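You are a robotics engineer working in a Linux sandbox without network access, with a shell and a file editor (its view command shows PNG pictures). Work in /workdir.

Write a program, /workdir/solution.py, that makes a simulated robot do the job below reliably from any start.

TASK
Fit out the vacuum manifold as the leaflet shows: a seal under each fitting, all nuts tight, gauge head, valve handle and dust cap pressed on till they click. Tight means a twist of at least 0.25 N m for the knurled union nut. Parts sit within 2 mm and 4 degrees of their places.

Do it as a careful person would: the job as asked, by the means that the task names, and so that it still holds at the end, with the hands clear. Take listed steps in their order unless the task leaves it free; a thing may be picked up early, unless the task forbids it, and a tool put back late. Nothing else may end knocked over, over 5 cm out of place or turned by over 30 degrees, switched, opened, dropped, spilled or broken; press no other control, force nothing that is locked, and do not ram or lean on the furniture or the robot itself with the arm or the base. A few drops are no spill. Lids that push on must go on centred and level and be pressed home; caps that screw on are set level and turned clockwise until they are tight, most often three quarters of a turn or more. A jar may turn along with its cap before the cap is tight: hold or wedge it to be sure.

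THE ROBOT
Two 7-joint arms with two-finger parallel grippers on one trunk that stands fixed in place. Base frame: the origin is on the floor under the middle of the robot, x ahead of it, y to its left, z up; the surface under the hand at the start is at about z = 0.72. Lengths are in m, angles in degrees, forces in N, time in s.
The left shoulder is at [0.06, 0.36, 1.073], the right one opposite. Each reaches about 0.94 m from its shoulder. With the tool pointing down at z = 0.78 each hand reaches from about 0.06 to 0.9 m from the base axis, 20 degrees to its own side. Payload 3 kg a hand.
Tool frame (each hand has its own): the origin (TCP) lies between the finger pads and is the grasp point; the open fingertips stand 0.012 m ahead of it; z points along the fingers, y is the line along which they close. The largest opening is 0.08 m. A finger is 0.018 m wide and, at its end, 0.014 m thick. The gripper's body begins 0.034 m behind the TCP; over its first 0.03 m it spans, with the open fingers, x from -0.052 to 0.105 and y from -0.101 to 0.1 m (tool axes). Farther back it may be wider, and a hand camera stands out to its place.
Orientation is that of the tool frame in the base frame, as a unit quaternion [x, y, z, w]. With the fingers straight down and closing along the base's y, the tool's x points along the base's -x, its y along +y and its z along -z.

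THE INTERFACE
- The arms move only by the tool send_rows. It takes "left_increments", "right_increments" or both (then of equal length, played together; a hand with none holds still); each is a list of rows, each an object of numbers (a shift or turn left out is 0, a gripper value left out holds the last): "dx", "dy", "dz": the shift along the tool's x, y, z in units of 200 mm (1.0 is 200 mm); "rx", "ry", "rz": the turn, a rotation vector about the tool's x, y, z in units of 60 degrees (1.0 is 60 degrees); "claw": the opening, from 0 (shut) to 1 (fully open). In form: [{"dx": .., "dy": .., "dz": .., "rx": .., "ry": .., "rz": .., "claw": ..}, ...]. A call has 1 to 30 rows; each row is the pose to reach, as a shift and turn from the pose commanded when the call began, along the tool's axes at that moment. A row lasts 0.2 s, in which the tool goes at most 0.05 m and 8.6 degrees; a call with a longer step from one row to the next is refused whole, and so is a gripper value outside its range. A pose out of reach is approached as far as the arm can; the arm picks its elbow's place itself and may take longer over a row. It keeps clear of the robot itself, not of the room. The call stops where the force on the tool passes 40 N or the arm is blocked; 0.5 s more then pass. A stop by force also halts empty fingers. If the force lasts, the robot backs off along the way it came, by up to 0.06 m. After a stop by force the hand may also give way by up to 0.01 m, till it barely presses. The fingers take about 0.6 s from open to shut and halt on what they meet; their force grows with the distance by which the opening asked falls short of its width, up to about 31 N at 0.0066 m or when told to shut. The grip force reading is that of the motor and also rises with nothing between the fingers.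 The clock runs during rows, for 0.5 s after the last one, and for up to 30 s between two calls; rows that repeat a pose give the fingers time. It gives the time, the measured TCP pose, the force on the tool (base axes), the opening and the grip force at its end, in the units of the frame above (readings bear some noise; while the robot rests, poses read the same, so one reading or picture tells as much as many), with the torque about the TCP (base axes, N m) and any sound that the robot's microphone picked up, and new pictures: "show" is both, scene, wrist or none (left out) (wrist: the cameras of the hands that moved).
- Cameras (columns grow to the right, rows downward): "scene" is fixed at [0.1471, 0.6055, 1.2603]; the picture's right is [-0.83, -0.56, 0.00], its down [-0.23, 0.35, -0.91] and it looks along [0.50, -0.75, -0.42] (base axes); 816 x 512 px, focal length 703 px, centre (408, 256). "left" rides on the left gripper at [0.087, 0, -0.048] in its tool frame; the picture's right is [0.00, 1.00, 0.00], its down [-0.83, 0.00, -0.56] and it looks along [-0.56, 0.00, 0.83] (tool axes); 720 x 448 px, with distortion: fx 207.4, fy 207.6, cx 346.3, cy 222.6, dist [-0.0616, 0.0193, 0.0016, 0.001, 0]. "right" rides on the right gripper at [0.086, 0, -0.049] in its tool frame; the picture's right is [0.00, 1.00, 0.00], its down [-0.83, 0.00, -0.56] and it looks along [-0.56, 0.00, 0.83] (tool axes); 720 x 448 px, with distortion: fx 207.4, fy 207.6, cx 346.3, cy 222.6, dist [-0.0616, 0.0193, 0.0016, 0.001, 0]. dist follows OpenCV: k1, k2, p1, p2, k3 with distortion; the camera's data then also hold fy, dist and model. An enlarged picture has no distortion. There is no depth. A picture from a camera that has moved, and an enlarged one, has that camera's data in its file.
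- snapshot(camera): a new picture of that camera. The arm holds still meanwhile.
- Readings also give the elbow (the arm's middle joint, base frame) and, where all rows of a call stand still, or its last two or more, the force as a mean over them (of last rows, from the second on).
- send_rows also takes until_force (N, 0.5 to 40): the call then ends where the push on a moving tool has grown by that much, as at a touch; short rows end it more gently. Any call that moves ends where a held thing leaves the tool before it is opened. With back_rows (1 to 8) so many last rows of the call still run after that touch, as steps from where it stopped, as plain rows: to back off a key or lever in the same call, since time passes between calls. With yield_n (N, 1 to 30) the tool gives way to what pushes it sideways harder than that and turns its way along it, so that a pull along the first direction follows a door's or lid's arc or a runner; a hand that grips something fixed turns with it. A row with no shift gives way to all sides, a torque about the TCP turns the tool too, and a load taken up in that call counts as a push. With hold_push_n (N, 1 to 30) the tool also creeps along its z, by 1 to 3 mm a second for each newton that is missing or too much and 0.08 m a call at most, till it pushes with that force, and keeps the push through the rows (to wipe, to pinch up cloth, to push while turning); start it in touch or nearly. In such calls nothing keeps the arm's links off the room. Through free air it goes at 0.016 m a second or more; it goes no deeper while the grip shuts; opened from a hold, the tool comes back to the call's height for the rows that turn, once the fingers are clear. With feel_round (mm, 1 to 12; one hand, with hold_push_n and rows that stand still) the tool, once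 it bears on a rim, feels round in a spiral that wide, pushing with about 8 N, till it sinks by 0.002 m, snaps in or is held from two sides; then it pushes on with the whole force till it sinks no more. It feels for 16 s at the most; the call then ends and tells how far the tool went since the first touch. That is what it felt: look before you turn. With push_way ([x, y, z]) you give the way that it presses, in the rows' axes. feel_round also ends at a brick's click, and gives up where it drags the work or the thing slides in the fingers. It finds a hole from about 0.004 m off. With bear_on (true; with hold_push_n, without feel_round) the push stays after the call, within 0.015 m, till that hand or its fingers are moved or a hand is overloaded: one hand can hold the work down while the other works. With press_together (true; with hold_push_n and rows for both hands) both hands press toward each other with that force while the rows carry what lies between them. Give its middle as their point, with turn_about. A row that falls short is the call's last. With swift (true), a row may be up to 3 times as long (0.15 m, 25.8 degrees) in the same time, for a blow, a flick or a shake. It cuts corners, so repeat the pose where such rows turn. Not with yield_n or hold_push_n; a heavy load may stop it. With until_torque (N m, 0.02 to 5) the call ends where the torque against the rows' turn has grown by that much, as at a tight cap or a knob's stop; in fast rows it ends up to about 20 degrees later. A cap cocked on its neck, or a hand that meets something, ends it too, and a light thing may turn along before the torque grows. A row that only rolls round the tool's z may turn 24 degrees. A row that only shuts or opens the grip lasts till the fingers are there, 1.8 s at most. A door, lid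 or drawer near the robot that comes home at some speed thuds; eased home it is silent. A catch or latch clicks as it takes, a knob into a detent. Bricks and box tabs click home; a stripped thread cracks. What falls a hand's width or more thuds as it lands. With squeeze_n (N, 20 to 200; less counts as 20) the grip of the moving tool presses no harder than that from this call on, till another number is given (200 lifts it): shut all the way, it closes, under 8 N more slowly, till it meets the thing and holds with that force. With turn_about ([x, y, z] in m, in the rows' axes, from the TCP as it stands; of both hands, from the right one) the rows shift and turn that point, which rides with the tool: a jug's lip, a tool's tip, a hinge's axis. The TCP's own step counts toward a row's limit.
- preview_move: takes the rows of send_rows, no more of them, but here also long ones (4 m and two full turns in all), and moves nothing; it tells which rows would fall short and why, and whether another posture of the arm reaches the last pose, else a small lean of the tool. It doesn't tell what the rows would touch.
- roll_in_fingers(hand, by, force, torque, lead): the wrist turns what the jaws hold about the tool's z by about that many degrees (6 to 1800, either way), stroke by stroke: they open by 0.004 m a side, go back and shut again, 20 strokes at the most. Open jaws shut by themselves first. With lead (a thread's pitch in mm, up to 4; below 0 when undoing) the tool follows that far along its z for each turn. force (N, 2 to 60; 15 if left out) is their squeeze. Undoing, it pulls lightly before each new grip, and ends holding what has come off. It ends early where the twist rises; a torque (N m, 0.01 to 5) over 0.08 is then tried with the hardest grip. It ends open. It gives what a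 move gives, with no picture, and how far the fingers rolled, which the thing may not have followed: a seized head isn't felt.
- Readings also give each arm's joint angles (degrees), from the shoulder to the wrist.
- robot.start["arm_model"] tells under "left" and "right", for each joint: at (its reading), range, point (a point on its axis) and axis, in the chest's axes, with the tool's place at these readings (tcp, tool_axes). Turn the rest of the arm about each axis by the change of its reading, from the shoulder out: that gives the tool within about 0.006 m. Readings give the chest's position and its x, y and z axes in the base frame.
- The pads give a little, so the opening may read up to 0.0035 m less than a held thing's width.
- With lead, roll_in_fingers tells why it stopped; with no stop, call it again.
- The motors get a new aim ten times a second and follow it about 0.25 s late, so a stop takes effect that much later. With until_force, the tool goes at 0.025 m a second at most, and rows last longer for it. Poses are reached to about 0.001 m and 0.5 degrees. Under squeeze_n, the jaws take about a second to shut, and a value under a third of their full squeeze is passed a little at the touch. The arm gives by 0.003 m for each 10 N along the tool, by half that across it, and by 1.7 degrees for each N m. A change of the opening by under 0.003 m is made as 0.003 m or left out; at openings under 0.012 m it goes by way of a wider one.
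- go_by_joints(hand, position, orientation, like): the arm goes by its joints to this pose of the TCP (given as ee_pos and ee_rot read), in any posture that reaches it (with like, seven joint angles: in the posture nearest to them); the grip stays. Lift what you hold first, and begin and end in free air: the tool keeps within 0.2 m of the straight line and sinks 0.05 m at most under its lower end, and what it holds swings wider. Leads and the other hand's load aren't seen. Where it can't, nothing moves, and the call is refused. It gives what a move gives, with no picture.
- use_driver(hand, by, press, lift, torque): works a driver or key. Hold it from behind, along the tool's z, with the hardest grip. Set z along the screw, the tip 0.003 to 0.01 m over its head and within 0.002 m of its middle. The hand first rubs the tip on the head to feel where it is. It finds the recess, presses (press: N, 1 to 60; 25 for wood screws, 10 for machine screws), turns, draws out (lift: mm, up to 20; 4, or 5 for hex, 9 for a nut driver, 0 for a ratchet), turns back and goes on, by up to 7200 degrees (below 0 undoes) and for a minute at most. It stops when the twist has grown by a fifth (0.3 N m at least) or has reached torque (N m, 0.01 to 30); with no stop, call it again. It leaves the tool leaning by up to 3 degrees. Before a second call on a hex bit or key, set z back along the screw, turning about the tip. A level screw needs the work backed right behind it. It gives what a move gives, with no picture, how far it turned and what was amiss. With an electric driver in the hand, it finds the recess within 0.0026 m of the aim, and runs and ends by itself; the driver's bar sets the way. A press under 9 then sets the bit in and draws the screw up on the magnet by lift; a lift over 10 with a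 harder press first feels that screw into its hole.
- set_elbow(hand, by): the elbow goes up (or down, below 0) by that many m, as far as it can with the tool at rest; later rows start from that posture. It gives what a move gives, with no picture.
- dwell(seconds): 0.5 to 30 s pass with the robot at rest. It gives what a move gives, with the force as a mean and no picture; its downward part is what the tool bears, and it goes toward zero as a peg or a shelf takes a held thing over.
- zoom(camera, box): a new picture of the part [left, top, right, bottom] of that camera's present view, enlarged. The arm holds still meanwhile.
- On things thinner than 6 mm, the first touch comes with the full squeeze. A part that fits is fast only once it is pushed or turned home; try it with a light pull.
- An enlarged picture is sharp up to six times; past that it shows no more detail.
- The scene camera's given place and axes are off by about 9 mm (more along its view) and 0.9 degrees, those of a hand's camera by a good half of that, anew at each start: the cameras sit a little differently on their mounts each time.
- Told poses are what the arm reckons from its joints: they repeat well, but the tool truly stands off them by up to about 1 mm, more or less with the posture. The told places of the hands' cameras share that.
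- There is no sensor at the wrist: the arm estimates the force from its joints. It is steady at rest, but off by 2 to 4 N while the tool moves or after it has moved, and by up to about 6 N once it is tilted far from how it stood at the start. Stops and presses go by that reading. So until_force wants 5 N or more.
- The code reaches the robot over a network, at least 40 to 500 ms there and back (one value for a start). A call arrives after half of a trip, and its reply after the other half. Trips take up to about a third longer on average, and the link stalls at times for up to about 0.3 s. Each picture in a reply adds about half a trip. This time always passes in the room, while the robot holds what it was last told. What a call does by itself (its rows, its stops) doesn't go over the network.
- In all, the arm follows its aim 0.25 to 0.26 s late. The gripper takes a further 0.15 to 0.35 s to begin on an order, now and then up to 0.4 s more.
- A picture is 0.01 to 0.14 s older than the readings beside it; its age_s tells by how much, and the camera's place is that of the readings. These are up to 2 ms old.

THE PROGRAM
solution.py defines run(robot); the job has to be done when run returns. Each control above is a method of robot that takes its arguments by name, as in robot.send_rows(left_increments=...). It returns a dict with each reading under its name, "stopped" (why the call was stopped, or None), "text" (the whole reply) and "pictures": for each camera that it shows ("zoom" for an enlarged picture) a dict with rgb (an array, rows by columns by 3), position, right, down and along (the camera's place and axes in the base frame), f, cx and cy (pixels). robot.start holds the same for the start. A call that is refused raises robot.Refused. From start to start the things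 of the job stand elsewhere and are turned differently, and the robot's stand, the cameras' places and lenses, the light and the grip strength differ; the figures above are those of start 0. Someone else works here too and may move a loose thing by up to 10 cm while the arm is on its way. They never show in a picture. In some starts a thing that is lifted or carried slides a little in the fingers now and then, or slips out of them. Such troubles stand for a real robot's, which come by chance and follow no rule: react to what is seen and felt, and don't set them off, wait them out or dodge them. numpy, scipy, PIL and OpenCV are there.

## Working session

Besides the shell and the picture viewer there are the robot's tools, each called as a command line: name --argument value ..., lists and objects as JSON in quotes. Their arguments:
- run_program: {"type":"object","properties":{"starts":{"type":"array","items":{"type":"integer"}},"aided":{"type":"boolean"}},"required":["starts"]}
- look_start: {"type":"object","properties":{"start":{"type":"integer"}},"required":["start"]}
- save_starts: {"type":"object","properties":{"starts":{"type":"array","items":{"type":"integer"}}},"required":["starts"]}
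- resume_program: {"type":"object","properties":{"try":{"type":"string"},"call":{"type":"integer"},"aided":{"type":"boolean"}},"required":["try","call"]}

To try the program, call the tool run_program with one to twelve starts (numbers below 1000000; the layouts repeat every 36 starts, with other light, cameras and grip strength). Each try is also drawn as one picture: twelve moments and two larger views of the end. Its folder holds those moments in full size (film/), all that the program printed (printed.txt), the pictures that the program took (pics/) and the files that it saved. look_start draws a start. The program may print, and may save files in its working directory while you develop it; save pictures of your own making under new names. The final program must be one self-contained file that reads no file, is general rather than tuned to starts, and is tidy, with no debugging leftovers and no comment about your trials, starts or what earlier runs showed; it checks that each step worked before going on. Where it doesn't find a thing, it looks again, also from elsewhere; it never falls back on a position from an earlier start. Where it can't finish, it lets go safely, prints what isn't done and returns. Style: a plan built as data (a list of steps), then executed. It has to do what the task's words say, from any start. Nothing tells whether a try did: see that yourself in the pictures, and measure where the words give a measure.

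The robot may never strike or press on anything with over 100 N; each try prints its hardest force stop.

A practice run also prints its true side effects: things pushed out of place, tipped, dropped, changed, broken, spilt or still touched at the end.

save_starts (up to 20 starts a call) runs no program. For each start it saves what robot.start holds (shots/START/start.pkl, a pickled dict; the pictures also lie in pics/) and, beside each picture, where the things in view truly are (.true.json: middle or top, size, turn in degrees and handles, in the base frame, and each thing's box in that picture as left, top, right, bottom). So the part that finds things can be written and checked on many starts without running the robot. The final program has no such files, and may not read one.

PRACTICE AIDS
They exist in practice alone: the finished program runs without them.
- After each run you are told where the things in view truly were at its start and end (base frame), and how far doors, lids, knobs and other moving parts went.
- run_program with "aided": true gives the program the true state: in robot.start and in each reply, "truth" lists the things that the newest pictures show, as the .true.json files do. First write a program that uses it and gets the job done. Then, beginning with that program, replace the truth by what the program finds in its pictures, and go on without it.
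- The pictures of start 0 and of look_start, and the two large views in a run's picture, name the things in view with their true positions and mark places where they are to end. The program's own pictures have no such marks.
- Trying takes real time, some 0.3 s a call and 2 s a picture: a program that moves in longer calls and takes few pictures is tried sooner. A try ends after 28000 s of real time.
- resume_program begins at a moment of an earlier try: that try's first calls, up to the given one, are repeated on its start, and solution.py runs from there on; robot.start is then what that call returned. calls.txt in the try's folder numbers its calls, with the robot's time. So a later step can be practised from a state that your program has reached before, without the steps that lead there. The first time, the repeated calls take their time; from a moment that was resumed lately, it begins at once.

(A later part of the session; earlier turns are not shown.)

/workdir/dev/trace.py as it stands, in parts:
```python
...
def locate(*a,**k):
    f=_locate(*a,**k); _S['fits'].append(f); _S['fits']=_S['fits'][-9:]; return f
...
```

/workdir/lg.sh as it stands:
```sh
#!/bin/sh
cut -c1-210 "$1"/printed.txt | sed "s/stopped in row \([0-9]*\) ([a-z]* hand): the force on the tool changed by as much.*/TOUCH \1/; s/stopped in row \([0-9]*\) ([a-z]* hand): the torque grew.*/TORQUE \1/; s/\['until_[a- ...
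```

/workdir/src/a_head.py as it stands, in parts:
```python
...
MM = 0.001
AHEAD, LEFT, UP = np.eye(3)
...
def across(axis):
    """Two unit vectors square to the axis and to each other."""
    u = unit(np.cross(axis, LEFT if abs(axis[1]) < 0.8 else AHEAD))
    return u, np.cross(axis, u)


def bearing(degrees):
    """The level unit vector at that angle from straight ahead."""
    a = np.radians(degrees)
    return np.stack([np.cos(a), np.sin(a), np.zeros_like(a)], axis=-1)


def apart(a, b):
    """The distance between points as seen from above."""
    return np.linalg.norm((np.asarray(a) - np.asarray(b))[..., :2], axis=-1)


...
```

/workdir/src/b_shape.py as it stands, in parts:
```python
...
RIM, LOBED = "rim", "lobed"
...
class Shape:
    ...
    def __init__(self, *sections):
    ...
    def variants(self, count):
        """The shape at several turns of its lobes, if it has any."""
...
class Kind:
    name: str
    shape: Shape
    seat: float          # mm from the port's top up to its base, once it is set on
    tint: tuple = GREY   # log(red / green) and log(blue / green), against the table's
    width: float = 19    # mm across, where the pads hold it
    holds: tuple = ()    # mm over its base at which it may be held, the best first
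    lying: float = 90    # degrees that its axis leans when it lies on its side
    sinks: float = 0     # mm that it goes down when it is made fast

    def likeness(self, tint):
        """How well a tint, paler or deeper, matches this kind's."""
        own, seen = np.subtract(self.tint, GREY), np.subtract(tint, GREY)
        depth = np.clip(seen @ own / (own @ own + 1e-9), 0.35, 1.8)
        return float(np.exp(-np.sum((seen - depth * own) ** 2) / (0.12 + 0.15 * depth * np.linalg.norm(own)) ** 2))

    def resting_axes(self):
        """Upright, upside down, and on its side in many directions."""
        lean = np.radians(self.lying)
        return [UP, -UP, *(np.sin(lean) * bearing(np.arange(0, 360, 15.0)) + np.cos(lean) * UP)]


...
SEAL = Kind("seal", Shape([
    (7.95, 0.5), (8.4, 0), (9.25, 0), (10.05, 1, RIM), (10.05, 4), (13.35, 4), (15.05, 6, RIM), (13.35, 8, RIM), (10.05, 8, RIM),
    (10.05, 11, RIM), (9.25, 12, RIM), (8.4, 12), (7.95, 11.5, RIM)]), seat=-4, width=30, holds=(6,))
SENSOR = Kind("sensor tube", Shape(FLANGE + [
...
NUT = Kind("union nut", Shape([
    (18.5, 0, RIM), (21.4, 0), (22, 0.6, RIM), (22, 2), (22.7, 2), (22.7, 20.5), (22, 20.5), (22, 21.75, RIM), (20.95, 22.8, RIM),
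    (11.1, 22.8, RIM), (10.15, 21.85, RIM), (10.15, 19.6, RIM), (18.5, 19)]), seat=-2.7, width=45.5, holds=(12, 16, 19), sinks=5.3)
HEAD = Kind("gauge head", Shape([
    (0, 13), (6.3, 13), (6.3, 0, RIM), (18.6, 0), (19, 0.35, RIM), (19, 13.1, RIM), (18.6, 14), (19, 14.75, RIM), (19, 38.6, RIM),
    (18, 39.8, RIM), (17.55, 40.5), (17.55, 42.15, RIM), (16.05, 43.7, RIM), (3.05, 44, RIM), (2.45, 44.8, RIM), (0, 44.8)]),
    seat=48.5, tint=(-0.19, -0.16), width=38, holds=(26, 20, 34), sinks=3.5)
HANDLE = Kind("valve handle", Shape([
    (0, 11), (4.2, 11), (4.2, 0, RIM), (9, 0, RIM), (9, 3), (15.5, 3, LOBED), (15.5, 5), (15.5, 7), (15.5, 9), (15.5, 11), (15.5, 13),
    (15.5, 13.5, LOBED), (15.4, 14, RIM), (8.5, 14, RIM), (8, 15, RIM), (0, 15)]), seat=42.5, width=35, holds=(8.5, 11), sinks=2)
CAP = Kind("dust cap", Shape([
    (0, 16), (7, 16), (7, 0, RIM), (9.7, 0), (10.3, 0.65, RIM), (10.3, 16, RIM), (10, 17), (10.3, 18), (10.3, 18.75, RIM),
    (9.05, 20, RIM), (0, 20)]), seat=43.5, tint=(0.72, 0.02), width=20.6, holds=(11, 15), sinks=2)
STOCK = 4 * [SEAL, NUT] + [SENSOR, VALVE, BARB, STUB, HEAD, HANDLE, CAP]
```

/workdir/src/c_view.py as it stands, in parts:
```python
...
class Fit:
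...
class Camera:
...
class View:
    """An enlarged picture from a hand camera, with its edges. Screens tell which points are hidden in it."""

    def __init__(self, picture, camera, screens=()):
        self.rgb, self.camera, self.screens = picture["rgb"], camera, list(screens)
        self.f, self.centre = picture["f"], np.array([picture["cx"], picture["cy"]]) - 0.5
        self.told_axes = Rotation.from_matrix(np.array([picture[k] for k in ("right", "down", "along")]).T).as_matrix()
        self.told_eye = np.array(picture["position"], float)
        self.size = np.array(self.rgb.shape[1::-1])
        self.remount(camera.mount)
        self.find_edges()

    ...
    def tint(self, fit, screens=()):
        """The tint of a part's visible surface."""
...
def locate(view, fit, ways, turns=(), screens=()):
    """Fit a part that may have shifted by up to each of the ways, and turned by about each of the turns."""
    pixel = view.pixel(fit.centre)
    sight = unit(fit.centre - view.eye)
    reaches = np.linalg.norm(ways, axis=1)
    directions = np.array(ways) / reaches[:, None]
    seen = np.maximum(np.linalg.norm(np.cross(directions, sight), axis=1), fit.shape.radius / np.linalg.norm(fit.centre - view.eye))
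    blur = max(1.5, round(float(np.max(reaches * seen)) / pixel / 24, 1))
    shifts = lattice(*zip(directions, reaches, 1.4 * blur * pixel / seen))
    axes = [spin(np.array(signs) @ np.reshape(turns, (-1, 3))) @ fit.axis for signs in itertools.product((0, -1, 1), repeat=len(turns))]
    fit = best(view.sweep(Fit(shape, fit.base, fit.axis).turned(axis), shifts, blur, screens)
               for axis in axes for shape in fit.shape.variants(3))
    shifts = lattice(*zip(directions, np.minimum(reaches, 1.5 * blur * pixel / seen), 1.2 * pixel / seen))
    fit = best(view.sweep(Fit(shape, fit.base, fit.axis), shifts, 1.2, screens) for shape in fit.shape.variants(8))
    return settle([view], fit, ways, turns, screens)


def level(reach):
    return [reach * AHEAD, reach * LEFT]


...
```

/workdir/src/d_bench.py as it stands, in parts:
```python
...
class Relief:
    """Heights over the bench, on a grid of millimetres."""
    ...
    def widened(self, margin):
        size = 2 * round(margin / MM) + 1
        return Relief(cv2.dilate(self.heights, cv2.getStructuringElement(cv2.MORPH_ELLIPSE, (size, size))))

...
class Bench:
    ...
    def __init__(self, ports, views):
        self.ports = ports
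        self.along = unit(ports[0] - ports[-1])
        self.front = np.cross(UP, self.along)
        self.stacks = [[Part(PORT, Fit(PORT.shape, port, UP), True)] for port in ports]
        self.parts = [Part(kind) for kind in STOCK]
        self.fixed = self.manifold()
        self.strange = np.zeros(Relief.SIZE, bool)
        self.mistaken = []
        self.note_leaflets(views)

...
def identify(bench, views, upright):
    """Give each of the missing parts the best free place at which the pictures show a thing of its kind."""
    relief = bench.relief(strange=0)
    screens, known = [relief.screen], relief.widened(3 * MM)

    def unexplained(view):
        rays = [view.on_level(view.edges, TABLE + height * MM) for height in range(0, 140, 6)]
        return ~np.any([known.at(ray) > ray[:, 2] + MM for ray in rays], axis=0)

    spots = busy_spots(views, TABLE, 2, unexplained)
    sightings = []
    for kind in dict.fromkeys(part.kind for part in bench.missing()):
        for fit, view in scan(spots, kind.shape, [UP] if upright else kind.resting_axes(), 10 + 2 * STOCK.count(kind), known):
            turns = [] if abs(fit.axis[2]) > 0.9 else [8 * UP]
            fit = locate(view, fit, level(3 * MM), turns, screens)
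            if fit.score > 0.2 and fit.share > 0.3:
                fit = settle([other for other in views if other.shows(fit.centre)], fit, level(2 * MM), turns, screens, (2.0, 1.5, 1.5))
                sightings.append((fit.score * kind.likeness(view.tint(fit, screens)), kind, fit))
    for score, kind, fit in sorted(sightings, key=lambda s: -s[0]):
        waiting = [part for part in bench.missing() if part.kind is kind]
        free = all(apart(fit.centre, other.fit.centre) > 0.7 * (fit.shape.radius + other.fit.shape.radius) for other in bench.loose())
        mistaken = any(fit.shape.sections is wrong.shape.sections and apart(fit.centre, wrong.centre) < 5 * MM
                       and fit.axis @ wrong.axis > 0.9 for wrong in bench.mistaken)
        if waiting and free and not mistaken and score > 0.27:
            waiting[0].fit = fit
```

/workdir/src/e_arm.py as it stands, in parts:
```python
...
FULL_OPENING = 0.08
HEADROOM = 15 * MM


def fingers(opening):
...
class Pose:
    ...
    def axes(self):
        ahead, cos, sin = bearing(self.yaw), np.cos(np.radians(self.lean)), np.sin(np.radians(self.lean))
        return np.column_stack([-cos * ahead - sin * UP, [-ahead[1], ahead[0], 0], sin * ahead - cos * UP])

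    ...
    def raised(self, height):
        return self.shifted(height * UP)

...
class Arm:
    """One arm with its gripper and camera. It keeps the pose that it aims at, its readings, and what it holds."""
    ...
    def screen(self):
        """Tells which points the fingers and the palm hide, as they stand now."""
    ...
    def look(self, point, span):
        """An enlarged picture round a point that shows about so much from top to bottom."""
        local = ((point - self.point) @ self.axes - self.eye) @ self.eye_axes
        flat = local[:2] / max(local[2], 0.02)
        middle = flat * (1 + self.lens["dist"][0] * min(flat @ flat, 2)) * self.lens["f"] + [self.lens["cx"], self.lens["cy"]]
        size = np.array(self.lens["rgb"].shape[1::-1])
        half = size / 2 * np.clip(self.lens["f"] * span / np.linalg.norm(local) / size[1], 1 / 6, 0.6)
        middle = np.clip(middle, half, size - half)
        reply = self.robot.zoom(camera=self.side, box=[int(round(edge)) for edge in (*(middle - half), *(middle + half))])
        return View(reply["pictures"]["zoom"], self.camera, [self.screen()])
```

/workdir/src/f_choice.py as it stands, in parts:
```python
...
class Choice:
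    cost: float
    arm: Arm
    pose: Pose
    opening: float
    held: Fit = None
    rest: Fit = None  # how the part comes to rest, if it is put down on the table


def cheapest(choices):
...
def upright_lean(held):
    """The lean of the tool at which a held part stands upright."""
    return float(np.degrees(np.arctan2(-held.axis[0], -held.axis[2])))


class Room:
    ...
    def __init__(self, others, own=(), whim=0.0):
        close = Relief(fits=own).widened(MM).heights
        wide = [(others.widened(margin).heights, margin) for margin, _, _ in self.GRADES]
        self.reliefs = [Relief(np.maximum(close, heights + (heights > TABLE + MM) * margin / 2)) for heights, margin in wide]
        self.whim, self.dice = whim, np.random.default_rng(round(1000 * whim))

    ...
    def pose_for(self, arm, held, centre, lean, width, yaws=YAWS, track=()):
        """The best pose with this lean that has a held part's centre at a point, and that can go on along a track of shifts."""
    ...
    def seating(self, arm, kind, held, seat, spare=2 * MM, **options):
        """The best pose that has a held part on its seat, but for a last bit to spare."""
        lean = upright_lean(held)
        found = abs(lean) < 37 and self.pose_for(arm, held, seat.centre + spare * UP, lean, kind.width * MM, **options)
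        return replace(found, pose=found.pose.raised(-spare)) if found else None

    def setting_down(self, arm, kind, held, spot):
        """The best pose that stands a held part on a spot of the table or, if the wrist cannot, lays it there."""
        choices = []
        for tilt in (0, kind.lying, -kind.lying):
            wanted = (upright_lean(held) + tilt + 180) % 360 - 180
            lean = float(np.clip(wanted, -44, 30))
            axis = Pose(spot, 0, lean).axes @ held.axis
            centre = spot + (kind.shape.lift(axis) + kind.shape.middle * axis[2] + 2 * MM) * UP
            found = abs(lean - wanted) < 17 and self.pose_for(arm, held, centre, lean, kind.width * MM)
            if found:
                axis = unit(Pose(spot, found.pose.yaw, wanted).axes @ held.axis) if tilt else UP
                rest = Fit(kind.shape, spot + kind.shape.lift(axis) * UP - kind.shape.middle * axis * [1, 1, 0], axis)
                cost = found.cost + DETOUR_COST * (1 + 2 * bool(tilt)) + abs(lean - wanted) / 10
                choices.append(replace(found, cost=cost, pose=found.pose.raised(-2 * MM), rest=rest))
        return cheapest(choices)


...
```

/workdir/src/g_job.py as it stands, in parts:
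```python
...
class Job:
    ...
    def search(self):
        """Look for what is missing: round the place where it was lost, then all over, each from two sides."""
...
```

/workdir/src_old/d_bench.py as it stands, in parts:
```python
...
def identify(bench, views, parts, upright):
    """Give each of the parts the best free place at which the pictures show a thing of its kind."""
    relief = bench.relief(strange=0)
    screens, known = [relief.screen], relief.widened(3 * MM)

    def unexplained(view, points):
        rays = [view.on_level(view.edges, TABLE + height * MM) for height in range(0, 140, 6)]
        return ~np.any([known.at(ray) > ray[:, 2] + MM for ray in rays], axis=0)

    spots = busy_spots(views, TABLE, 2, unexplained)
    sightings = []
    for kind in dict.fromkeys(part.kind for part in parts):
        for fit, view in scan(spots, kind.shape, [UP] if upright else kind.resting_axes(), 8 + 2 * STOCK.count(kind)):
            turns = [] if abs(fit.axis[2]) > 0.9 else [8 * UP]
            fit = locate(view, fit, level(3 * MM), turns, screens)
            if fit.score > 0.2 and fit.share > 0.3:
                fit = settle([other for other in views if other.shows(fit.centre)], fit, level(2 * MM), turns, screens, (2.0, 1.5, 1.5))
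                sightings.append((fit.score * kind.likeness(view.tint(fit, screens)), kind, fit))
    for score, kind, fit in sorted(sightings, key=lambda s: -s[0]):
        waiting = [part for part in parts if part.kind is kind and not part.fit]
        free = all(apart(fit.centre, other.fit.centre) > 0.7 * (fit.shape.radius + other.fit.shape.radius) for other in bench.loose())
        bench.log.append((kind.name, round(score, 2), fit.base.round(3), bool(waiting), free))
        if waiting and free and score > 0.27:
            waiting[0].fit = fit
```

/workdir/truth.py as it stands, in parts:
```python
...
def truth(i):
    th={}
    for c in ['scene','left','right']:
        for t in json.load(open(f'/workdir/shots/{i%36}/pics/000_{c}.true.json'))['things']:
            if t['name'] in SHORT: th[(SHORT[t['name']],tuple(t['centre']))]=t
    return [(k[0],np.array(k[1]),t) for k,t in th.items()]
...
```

View /workdir/v/a.png

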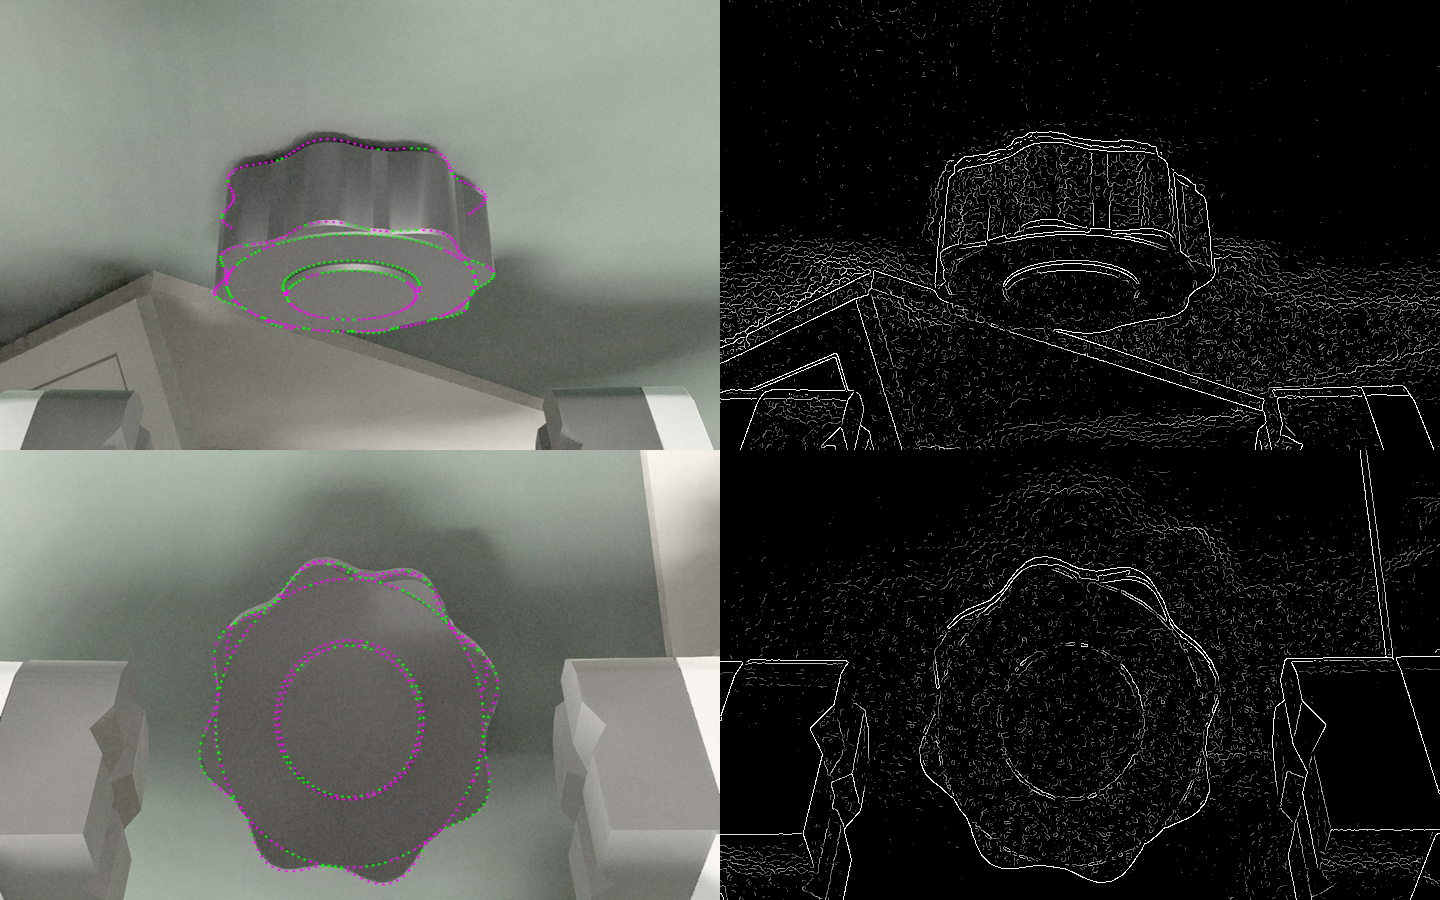

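```bash
cd /workdir && cat > t16.py <<'E'
from vis import *
import re,sys
def load(path,mount,point=None,px=0):
    j=json.load(open(path[:-4]+'.json')); j['rgb']=cv2.imread(path)[...,::-1].copy()
    if px:
        k=min(1,np.linalg.norm((point-j['position'])@np.array(j['along']))/j['f']/px)
        j['rgb']=cv2.resize(j['rgb'],None,fx=k,fy=k,interpolation=cv2.INTER_AREA)
        for c in ('f','cx','cy'): j[c]*=k
    v=View(j,Camera(np.array(mount)/[1e3,1e3,1e3,10,10,10],np.zeros(3)))
    return v
def nums(s): return [float(x) for x in re.findall(r'-?\d+\.?\d*',s)]
N={k.name:k for k in STOCK}
st=pickle.load(open('shots/0/start.pkl','rb'))
class R: start=st
arms={'l':Arm(R,'left'),'r':Arm(R,'right')}
res={}
for s in range(4):
    pics=sorted(glob.glob(f'runs/018_start{s}/pics/*zoom.png'))
    for l in open(f'runs/018_start{s}/printed.txt'):
        if ' survey ' in l: m=[nums(x) for x in re.findall(r'array\(\[(.*?)\]',l)]
        if ' carry ' in l and 'NONE' not in l:
            kind=N[l.split('carry ')[1].split(' [')[0]]; base=np.array(nums(l.split('[')[1]))*MM; side=re.search(r'\] ([lr]) y',l).group(1)
        if ' inspect #' in l and base[2]<0.73:
            n=int(re.search(r'#(\d+)',l).group(1)); row=[]
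            for px in (0,0.2*MM,0.3*MM):
                v=load(pics[n-1],m[side=='l'],base,px); a=arms[side]
                a.axes=v.told_axes@a.eye_axes.T; a.point=v.told_eye-a.axes@a.eye; a.opening=(kind.width+10)*MM; v.screens=[a.screen()]
                def sc(k,b,ax=UP):
                    f=locate(v,Fit(k.shape,b,ax),level(10*MM)); g=locate(v,f,[*level(2*MM),3*MM*UP],4*np.array(across(f.axis))); return max(f.score,g.score)*(min(f.share,g.share)>0.3)
                other={SEAL:HANDLE,HANDLE:SEAL,NUT:HEAD,HEAD:NUT,CAP:SEAL}.get(kind,SEAL)
                row+=[sc(kind,base),sc(other,base),max(sc(kind,base+d) for d in (0.025*a.axes[:,1],))]
            res.setdefault(kind.name,[]).append(row)
np.set_printoptions(precision=2)
for k,r in res.items():
    r=np.array(r); print('%-14s'%k,len(r),'right min',r[:,0::3].min(0),'other max',r[:,1::3].max(0),'off max',r[:,2::3].max(0))
E
time python3 t16.py
```

```text
seal           21 right min [0.56 0.62 0.59] other max [0.22 0.21 0.27] off max [0.29 0.38 0.33]
sensor tube    4 right min [0.61 0.61 0.63] other max [0.19 0.19 0.2 ] off max [0.08 0.08 0.09]
vent valve     4 right min [0.59 0.59 0.64] other max [0.19 0.19 0.23] off max [0.08 0.08 0.08]
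hose barb      6 right min [0.63 0.63 0.64] other max [0.22 0.22 0.25] off max [0.07 0.07 0.09]
blanking stub  5 right min [0.21 0.23 0.23] other max [0.16 0.16 0.23] off max [0.1  0.11 0.15]
union nut      22 right min [0.51 0.52 0.61] other max [0.14 0.14 0.15] off max [0.08 0.1  0.1 ]
gauge head     4 right min [0.69 0.69 0.73] other max [0.18 0.18 0.22] off max [0.15 0.13 0.14]
valve handle   4 right min [0.31 0.31 0.32] other max [0.15 0.18 0.19] off max [0.09 0.13 0.15]
dust cap       3 right min [0.57 0.59 0.59] other max [0.16 0.2  0.24] off max [0.11 0.13 0.15]
real	1m22.389s
user	1m26.946s
sys	0m4.175s
```

```bash
cd /workdir && cp -r src src_018 && python3 - <<'E'
import re
def sub(f,a,b,n=1):
    s=open(f).read(); assert s.count(a)>=1,(f,a); assert n==0 or s.count(a)==n,(f,a,s.count(a)); open(f,'w').write(s.replace(a,b))
B,C,D,Ea,F,G=['src/'+n+'.py' for n in 'b_shape c_view d_bench e_arm f_choice g_job'.split()]
sub(B,'''    lying: float = 90    # degrees that its axis leans when it lies on its side
    sinks: float = 0     # mm that it goes down when it is made fast
''','''    lying: float = 90    # degrees that its axis leans when it lies on its side; 0 if it always falls flat
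    slides: float = 0    # mm over its seat from which it slides down by itself
    sinks: float = 0     # mm that it goes down when it is made fast
    sure: float = 0.3    # the score at which a close fit is believed
''')
sub(B,'''        return [UP, -UP, *(np.sin(lean) * bearing(np.arange(0, 360, 15.0)) + np.cos(lean) * UP)]''',
'''        return [UP, -UP, *(np.sin(lean) * bearing(np.arange(0, 360, 15.0)) + np.cos(lean) * UP)] if lean else [UP]''')
sub(B,'''    (7.95, 0.5), (8.4, 0), (9.25, 0), (10.05, 1, RIM), (10.05, 4), (13.35, 4), (15.05, 6, RIM), (13.35, 8, RIM), (10.05, 8, RIM),
    (10.05, 11, RIM), (9.25, 12, RIM), (8.4, 12), (7.95, 11.5, RIM)]), seat=-4, width=30, holds=(6,))''',
'''    (7.95, 0.5), (8.4, 0), (9.25, 0, RIM), (10.05, 1, RIM), (10.05, 4), (13.35, 4, RIM), (15.05, 6, RIM), (13.35, 8, RIM),
    (10.05, 8, RIM), (10.05, 11, RIM), (9.25, 12, RIM), (8.4, 12), (7.95, 11.5, RIM)]), seat=-4, width=30, holds=(6,), lying=0)''')
sub(B,'''(10.15, 19.6, RIM), (18.5, 19)]), seat=-2.7, width=45.5, holds=(12, 16, 19), sinks=5.3)''','''(10.15, 19.6, RIM), (18.5, 19)]),
    seat=-2.7, width=45.5, holds=(12, 16, 19), slides=5, sinks=5.3)''')
sub(B,'''(8, 15, RIM), (0, 15)]), seat=42.5, width=35, holds=(8.5, 11), sinks=2)''','''(8, 15, RIM), (0, 15)]),
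    seat=42.5, width=35, holds=(8.5, 11), sinks=2, sure=0.2)''')
sub(B,'seat=48.5, tint=(-0.19, -0.16), width=38, holds=(26, 20, 34), sinks=3.5)','seat=48.5, tint=(-0.19, -0.16), width=38, holds=(26, 20, 34), sinks=4.7)')
sub(B,'(9.05, 20, RIM), (0, 20)]), seat=43.5, tint=(0.72, 0.02), width=20.6, holds=(11, 15), sinks=2)','(9.05, 20, RIM), (0, 20)]), seat=43, tint=(0.72, 0.02), width=20.6, holds=(11, 15), sinks=1)')
sub(C,'''    def __init__(self, picture, camera, screens=()):
        self.rgb, self.camera, self.screens = picture["rgb"], camera, list(screens)
        self.f, self.centre = picture["f"], np.array([picture["cx"], picture["cy"]]) - 0.5
''','''    def __init__(self, picture, camera, screens=(), scale=1.0):
        self.rgb = cv2.resize(picture["rgb"], None, fx=scale, fy=scale, interpolation=cv2.INTER_AREA)
        self.camera, self.screens = camera, list(screens)
        self.f, self.centre = scale * picture["f"], scale * np.array([picture["cx"], picture["cy"]]) - 0.5
''')
sub(C,'for shape in fit.shape.variants(8))','for shape in fit.shape.variants(16))')
sub(Ea,'''        return View(reply["pictures"]["zoom"], self.camera, [self.screen()])''','''        picture = reply["pictures"]["zoom"]
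        return View(picture, self.camera, [self.screen()], min(1.0, np.linalg.norm(local) / picture["f"] / FINEST_PIXEL))''')
sub(Ea,'HEADROOM = 15 * MM\n','HEADROOM = 15 * MM\nFINEST_PIXEL = 0.22 * MM\n')
sub(D,'''        self.mistaken = []
''','''        self.mistaken = []  # fits that a closer look did not bear out
''')
sub(D,'''                sightings.append((fit.score * kind.likeness(view.tint(fit, screens)), kind, fit))
''','''                doubts = sum(fit.shape.sections is wrong.shape.sections and apart(fit.centre, wrong.centre) < 5 * MM
                             and fit.axis @ wrong.axis > 0.9 for wrong in bench.mistaken)
                sightings.append((fit.score * kind.likeness(view.tint(fit, screens)) * 0.7 ** doubts, kind, fit))
''')
sub(D,'''        mistaken = any(fit.shape.sections is wrong.shape.sections and apart(fit.centre, wrong.centre) < 5 * MM
                       and fit.axis @ wrong.axis > 0.9 for wrong in bench.mistaken)
        if waiting and free and not mistaken and score > 0.27:''','''        if waiting and free and score > 0.27:''')
sub(F,'''        close = Relief(fits=own).widened(MM).heights
''','''        close = cv2.morphologyEx(Relief(fits=own).widened(MM).heights, cv2.MORPH_CLOSE, np.ones((9, 9), np.uint8))
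''')
sub(F,'''    rest: Fit = None  # how the part comes to rest, if it is put down on the table
''','''    rest: Fit = None    # how the part comes to rest, if it is put down on the table
    short: float = 0.0  # how far over its seat the part is let go
''')
sub(F,'''        """The best pose that has a held part on its seat, but for a last bit to spare."""
        lean = upright_lean(held)
        found = abs(lean) < 37 and self.pose_for(arm, held, seat.centre + spare * UP, lean, kind.width * MM, **options)
        return replace(found, pose=found.pose.raised(-spare)) if found else None
''','''        """The best pose that has a held part on its seat, or from which it slides there, but for a last bit to spare."""
        lean = upright_lean(held)
        for short in sorted({0, kind.slides * MM}):
            found = abs(lean) < 37 and self.pose_for(arm, held, seat.centre + (short + spare) * UP, lean, kind.width * MM, **options)
            if found:
                return replace(found, cost=found.cost + 0.6 * bool(short), pose=found.pose.raised(-spare), short=short)
        return None
''')
sub(F,'''    def setting_down(self, arm, kind, held, spot):
        """The best pose that stands a held part on a spot of the table or, if the wrist cannot, lays it there."""
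        choices = []
        for tilt in (0, kind.lying, -kind.lying):''','''    def setting_down(self, arm, kind, held, spot, may_lie):
        """The best pose that stands a held part on a spot of the table or, if the wrist cannot, lays it there."""
        choices = []
        for tilt in (0, kind.lying, -kind.lying) if may_lie else (0,):''')
E
grep -n "confirm" runs/018_start[0-3]/printed.txt | grep -A0 -E "confirm" | awk -F'confirm' '{print $2}' | tail -0
for s in 0 2 3; do ./lg.sh runs/018_start$s | awk '/STEP set the gauge head/{f=1} f{print}' | grep -E "STEP|confirm|snap|pile|n[0-9]+ z 8.*(TOUCH|until)" | cut -c1-130; done; python3 - <<'E'
from truth import truth
for i in (22,31,8,21):
    print(i,[(n,c.round(3).tolist(),t) for n,c,t in truth(i) if n in('seal','head','sensor')])
E
```

```text
 916.3 STEP set the gauge head on port GAUGE call 567
 933.5 pile #81 0.46 sh 0.86 [-0.4 -0. 0. ] seat z 873.5
 940.4 send r n7 z 874.7 yaw -0 e [0.7 0.1 5.2] f [1.2 0.8 -0.8] tz 0.16 w 37.3 TOUCH 7
 942.7 confirm #82 0.78 sh 1.00 [0.6 0.2 2.1] tilt 0.4 err [-0.6 0.4 0. ] tilt 0
 942.7 STEP press home the gauge head on port GAUGE call 587
 953.0 send r n26 z 896.5 yaw 0 e [0.4 0.1 22.2] f [-2.8 -0.9 3.6] tz -0.15 w 0.0 TOUCH 26
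 954.5 confirm #83 0.77 sh 1.00 [0.8 -0.1 -1.2] tilt 0.1 err [-0.5 0.2 0.2] tilt 0
 954.5 STEP set the valve handle on port VENT call 593
 970.5 pile #86 0.42 sh 0.97 [-0.1 -0.1 0. ] seat z 853.5
 979.4 confirm #87 0.43 sh 1.00 [0.4 0.4 -0.4] tilt 0.4 err [-0.9 -0.3 -0.4] tilt 0
 979.4 STEP press home the valve handle on port VENT call 612
 989.9 send r n26 z 864.5 yaw 0 e [0.9 -0.2 26. ] f [-1.2 0.3 2.5] tz -0.06 w 0.0 TOUCH 19
 991.4 confirm #88 0.51 sh 1.00 [0.3 0.3 0.5] tilt 0.4 err [-0.1 -0.4 0.5] tilt 0
 991.4 STEP set the dust cap on port PUMP call 619
1008.3 pile #91 0.43 sh 0.98 [0. -0.2 0. ] seat z 853.6
1018.9 confirm #92 0.65 sh 1.00 [1.7 -0.3 -0.9] tilt 0.3 err [0.3 -0. -0.4] tilt 0
1018.9 STEP press home the dust cap on port PUMP call 640
1027.3 send r n26 z 871.6 yaw -0 e [0.3 0.2 27.1] f [-2.1 -2. 3. ] tz 0.00 w 0.0 TOUCH 20
1028.7 confirm #93 0.75 sh 1.00 [1.4 -0. 1. ] tilt 0.4 err [-0.1 0.2 -0.5] tilt 0
1087.7 STEP set the gauge head on port GAUGE call 621
1110.5 pile #94 0.44 sh 0.87 [0.4 0.6 0. ] seat z 874.0
1116.9 send r n7 z 874.9 yaw 0 e [0.4 -0. 4.9] f [-1.2 0.2 0.2] tz 0.08 w 37.4 TOUCH 7
1119.6 confirm #95 0.78 sh 1.00 [0.7 0.8 0.4] tilt 0.6 err [-1.2 -0.7 0.3] tilt 1
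1119.6 STEP press home the gauge head on port GAUGE call 640
1130.7 send r n26 z 895.6 yaw 0 e [0.9 -0.3 21.3] f [0.4 -0.5 3.2] tz 0.11 w 0.0 TOUCH 24
1132.3 confirm #96 0.80 sh 1.00 [0.7 0.5 -1.3] tilt 0.1 err [-1.3 -1. 0.1] tilt 0
1132.3 STEP set the valve handle on port VENT call 646
1148.5 pile #99 0.40 sh 0.97 [0.9 -0.6 0. ] seat z 852.9
1158.3 send r n7 z 852.4 yaw 40 e [0.3 0.1 3.5] f [-1.3 -0.3 -0.1] tz 0.14 w 34.1 TOUCH 7
1161.0 confirm #100 0.45 sh 1.00 [0.8 -0.5 -0.1] tilt 0.2 err [-1.9 -1. -0.1] tilt 0
1161.0 STEP press home the valve handle on port VENT call 666
1171.3 send r n26 z 863.6 yaw 0 e [-0.2 0.2 25.1] f [-1.9 -1.9 1.9] tz 0.13 w 0.0 TOUCH 18
1173.0 confirm #101 0.49 sh 1.00 [0.8 -0.9 0.4] tilt 0.2 err [-0.9 -0.4 0.4] tilt 0
1173.0 STEP set the dust cap on port PUMP call 672
1194.1 pile #104 0.37 sh 0.99 [0.2 -0. 0. ] seat z 852.2
1200.7 send r n9 z 865.1 yaw -0 e [0.4 0.4 16.9] f [-1.3 -0.9 2.2] tz -0.01 w 19.6 TOUCH 5
1201.8 pile #106 0.35 sh 0.99 [-0.6 -0.2 0. ] seat z 852.5
1214.7 confirm #107 0.63 sh 1.00 [0.7 -0.1 -1. ] tilt 0.5 err [0.2 -0.6 -0.5] tilt 0
1214.7 STEP press home the dust cap on port PUMP call 701
1224.2 send r n26 z 869.6 yaw -0 e [0.6 -0. 25.1] f [-0.1 -0.3 3.3] tz 0.12 w 0.0 TOUCH 19
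1225.9 confirm #108 0.74 sh 1.00 [-0.1 -0.2 -0.2] tilt 0.7 err [-0.6 -0.7 -0.7] tilt 0
 770.5 STEP set the gauge head on port GAUGE call 545
 790.0 pile #83 0.40 sh 0.85 [0.4 -0.5 0. ] seat z 872.6
 796.0 send r n7 z 874.3 yaw 0 e [0.7 -0.4 5.7] f [-0.1 1.5 0.7] tz 0.04 w 37.5 TOUCH 7
 798.0 confirm #84 0.71 sh 1.00 [1.1 -0.3 0.9] tilt 0.5 err [0.1 1.2 0.8] tilt 1
 798.0 STEP press home the gauge head on port GAUGE call 566
 806.9 send r n26 z 896.0 yaw 0 e [1.4 -0.3 21.7] f [0.8 0.6 4.3] tz 0.13 w 0.0 TOUCH 25
 808.2 confirm #85 0.71 sh 1.00 [1.4 -0.3 -1. ] tilt 0.0 err [0.4 1.3 0.4] tilt 0
 808.2 STEP set the valve handle on port VENT call 572
 822.7 pile #88 0.26 sh 0.98 [0.6 -0.5 0. ] seat z 852.7
 831.7 confirm #89 0.36 sh 1.00 [0.4 -0.3 0.3] tilt 0.0 err [-0.5 1.2 0.3] tilt 0
 831.7 STEP press home the valve handle on port VENT call 590
 841.6 send r n26 z 864.0 yaw 0 e [1.2 0.1 25.5] f [-0.1 0.5 3.5] tz -0.09 w 0.0 TOUCH 20
 842.9 confirm #90 0.42 sh 1.00 [0.6 -0.7 1. ] tilt 0.1 err [-0.3 0.9 1. ] tilt 0
 842.9 STEP set the dust cap on port PUMP call 597
 866.2 pile #93 0.42 sh 0.98 [0. 0. 0.] seat z 857.6
 875.8 confirm #94 0.52 sh 1.00 [1.9 -0.1 -0.6] tilt 0.2 err [1.1 1.5 -0.1] tilt 0
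 875.8 STEP press home the dust cap on port PUMP call 619
 885.1 send r n26 z 870.0 yaw 0 e [0. -0.5 25.5] f [-1.2 1.1 4.6] tz -0.08 w 0.0 TOUCH 21
 886.5 confirm #95 0.65 sh 1.00 [1.4 -0.3 -0.2] tilt 0.4 err [0.6 1.3 -0.7] tilt 0
22 [('seal', [0.802, 0.169, 0.726], {'name': 'centring seal', 'centre': [0.802, 0.169, 0.726], 'size': [0.03, 0.029, 0.012], 'yaw': 83.0, 'tilt': 0, 'foot_top_z': [0.72, 0.732], 'box': [555, 259, 568, 267]}), ('sensor', [0.473, -0.248, 0.747], {'name': 'sensor tube', 'centre': [0.473, -0.248, 0.747], 'size': [0.031, 0.031, 0.054], 'yaw': -63.0, 'tilt': 0, 'foot_top_z': [0.72, 0.774], 'box': [436, 122, 462, 142]}), ('seal', [0.614, -0.291, 0.727], {'name': 'centring seal', 'centre': [0.614, -0.291, 0.727], 'size': [0.03, 0.029, 0.012], 'yaw': 47.0, 'tilt': 6, 'foot_top_z': [0.719, 0.735], 'box': [402, 196, 416, 209]}), ('seal', [0.465, -0.049, 0.726], {'name': 'centring seal', 'centre': [0.465, -0.049, 0.726], 'size': [0.03, 0.029, 0.012], 'yaw': 121.0, 'tilt': 0, 'foot_top_z': [0.72, 0.732], 'box': [546, 121, 566, 139]}), ('seal', [0.443, -0.336, 0.726], {'name': 'centring seal', 'centre': [0.443, -0.336, 0.726], 'size': [0.03, 0.029, 0.012], 'yaw': 155.0, 'tilt': 0, 'foot_top_z': [0.72, 0.732], 'box': [390, 103, 408, 122]}), ('head', [0.696, -0.391, 0.742], {'name': 'green gauge head', 'centre': [0.696, -0.391, 0.742], 'size': [0.038, 0.038, 0.044], 'yaw': 180.0, 'tilt': 0, 'foot_top_z': [0.72, 0.764], 'box': [352, 225, 371, 249]})]
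31 [('seal', [0.684, 0.078, 0.726], {'name': 'centring seal', 'centre': [0.684, 0.078, 0.726], 'size': [0.03, 0.029, 0.012], 'yaw': 92.0, 'tilt': 0, 'foot_top_z': [0.72, 0.732], 'box': [523, 258, 538, 268]}), ('sensor', [0.508, -0.203, 0.747], {'name': 'sensor tube', 'centre': [0.508, -0.203, 0.747], 'size': [0.031, 0.031, 0.054], 'yaw': -53.0, 'tilt': 0, 'foot_top_z': [0.72, 0.774], 'box': [412, 177, 435, 203]}), ('seal', [0.834, 0.123, 0.726], {'name': 'centring seal', 'centre': [0.834, 0.123, 0.726], 'size': [0.03, 0.029, 0.012], 'yaw': -70.0, 'tilt': 0, 'foot_top_z': [0.72, 0.732], 'box': [512, 301, 524, 309]}), ('seal', [0.869, -0.115, 0.726], {'name': 'centring seal', 'centre': [0.869, -0.115, 0.726], 'size': [0.03, 0.029, 0.012], 'yaw': -107.0, 'tilt': 0, 'foot_top_z': [0.72, 0.732]}), ('seal', [0.549, 0.14, 0.726], {'name': 'centring seal', 'centre': [0.549, 0.14, 0.726], 'size': [0.03, 0.029, 0.012], 'yaw': -112.0, 'tilt': 0, 'foot_top_z': [0.72, 0.732], 'box': [590, 204, 611, 218]}), ('head', [0.852, -0.249, 0.742], {'name': 'green gauge head', 'centre': [0.852, -0.249, 0.742], 'size': [0.038, 0.038, 0.044], 'yaw': 85.0, 'tilt': 0, 'foot_top_z': [0.72, 0.764], 'box': [371, 309, 387, 326]})]
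8 [('seal', [0.828, 0.234, 0.726], {'name': 'centring seal', 'centre': [0.828, 0.234, 0.726], 'size': [0.03, 0.029, 0.012], 'yaw': 107.0, 'tilt': 0, 'foot_top_z': [0.72, 0.732], 'box': [566, 258, 580, 266]}), ('sensor', [0.677, -0.18, 0.747], {'name': 'sensor tube', 'centre': [0.677, -0.18, 0.747], 'size': [0.031, 0.031, 0.054], 'yaw': -7.0, 'tilt': 0, 'foot_top_z': [0.72, 0.774], 'box': [431, 206, 451, 229]}), ('seal', [0.6, -0.292, 0.726], {'name': 'centring seal', 'centre': [0.6, -0.292, 0.726], 'size': [0.03, 0.029, 0.012], 'yaw': 76.0, 'tilt': 0, 'foot_top_z': [0.72, 0.732], 'box': [387, 174, 402, 188]}), ('seal', [0.896, -0.11, 0.726], {'name': 'centring seal', 'centre': [0.896, -0.11, 0.726], 'size': [0.03, 0.029, 0.012], 'yaw': 169.0, 'tilt': 0, 'foot_top_z': [0.72, 0.732], 'box': [438, 277, 449, 284]}), ('seal', [0.735, -0.218, 0.726], {'name': 'centring seal', 'centre': [0.735, -0.218, 0.726], 'size': [0.03, 0.029, 0.012], 'yaw': 98.0, 'tilt': 0, 'foot_top_z': [0.72, 0.732], 'box': [411, 230, 424, 240]}), ('head', [0.695, -0.29, 0.742], {'name': 'green gauge head', 'centre': [0.695, -0.29, 0.742], 'size': [0.038, 0.038, 0.044], 'yaw': 103.0, 'tilt': 0, 'foot_top_z': [0.72, 0.764], 'box': [381, 212, 401, 237]})]
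21 [('seal', [0.693, 0.102, 0.726], {'name': 'centring seal', 'centre': [0.693, 0.102, 0.726], 'size': [0.03, 0.029, 0.012], 'yaw': 70.0, 'tilt': 0, 'foot_top_z': [0.72, 0.732], 'box': [545, 217, 561, 229]}), ('sensor', [0.526, -0.158, 0.747], {'name': 'sensor tube', 'centre': [0.526, -0.158, 0.747], 'size': [0.031, 0.031, 0.054], 'yaw': -16.0, 'tilt': 0, 'foot_top_z': [0.72, 0.774], 'box': [446, 129, 477, 152]}), ('seal', [0.581, 0.073, 0.726], {'name': 'centring seal', 'centre': [0.581, 0.073, 0.726], 'size': [0.03, 0.029, 0.012], 'yaw': 140.0, 'tilt': 0, 'foot_top_z': [0.72, 0.732], 'box': [562, 164, 581, 181]}), ('seal', [0.757, 0.056, 0.726], {'name': 'centring seal', 'centre': [0.757, 0.056, 0.726], 'size': [0.03, 0.029, 0.012], 'yaw': -153.0, 'tilt': 0, 'foot_top_z': [0.72, 0.732], 'box': [512, 242, 525, 252]}), ('seal', [0.895, 0.117, 0.726], {'name': 'centring seal', 'centre': [0.895, 0.117, 0.726], 'size': [0.03, 0.029, 0.012], 'yaw': -63.0, 'tilt': 0, 'foot_top_z': [0.72, 0.732]}), ('head', [0.597, -0.2, 0.742], {'name': 'green gauge head', 'centre': [0.597, -0.2, 0.742], 'size': [0.038, 0.038, 0.044], 'yaw': -44.0, 'tilt': 0, 'foot_top_z': [0.72, 0.764], 'box': [411, 169, 441, 199]})]
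```

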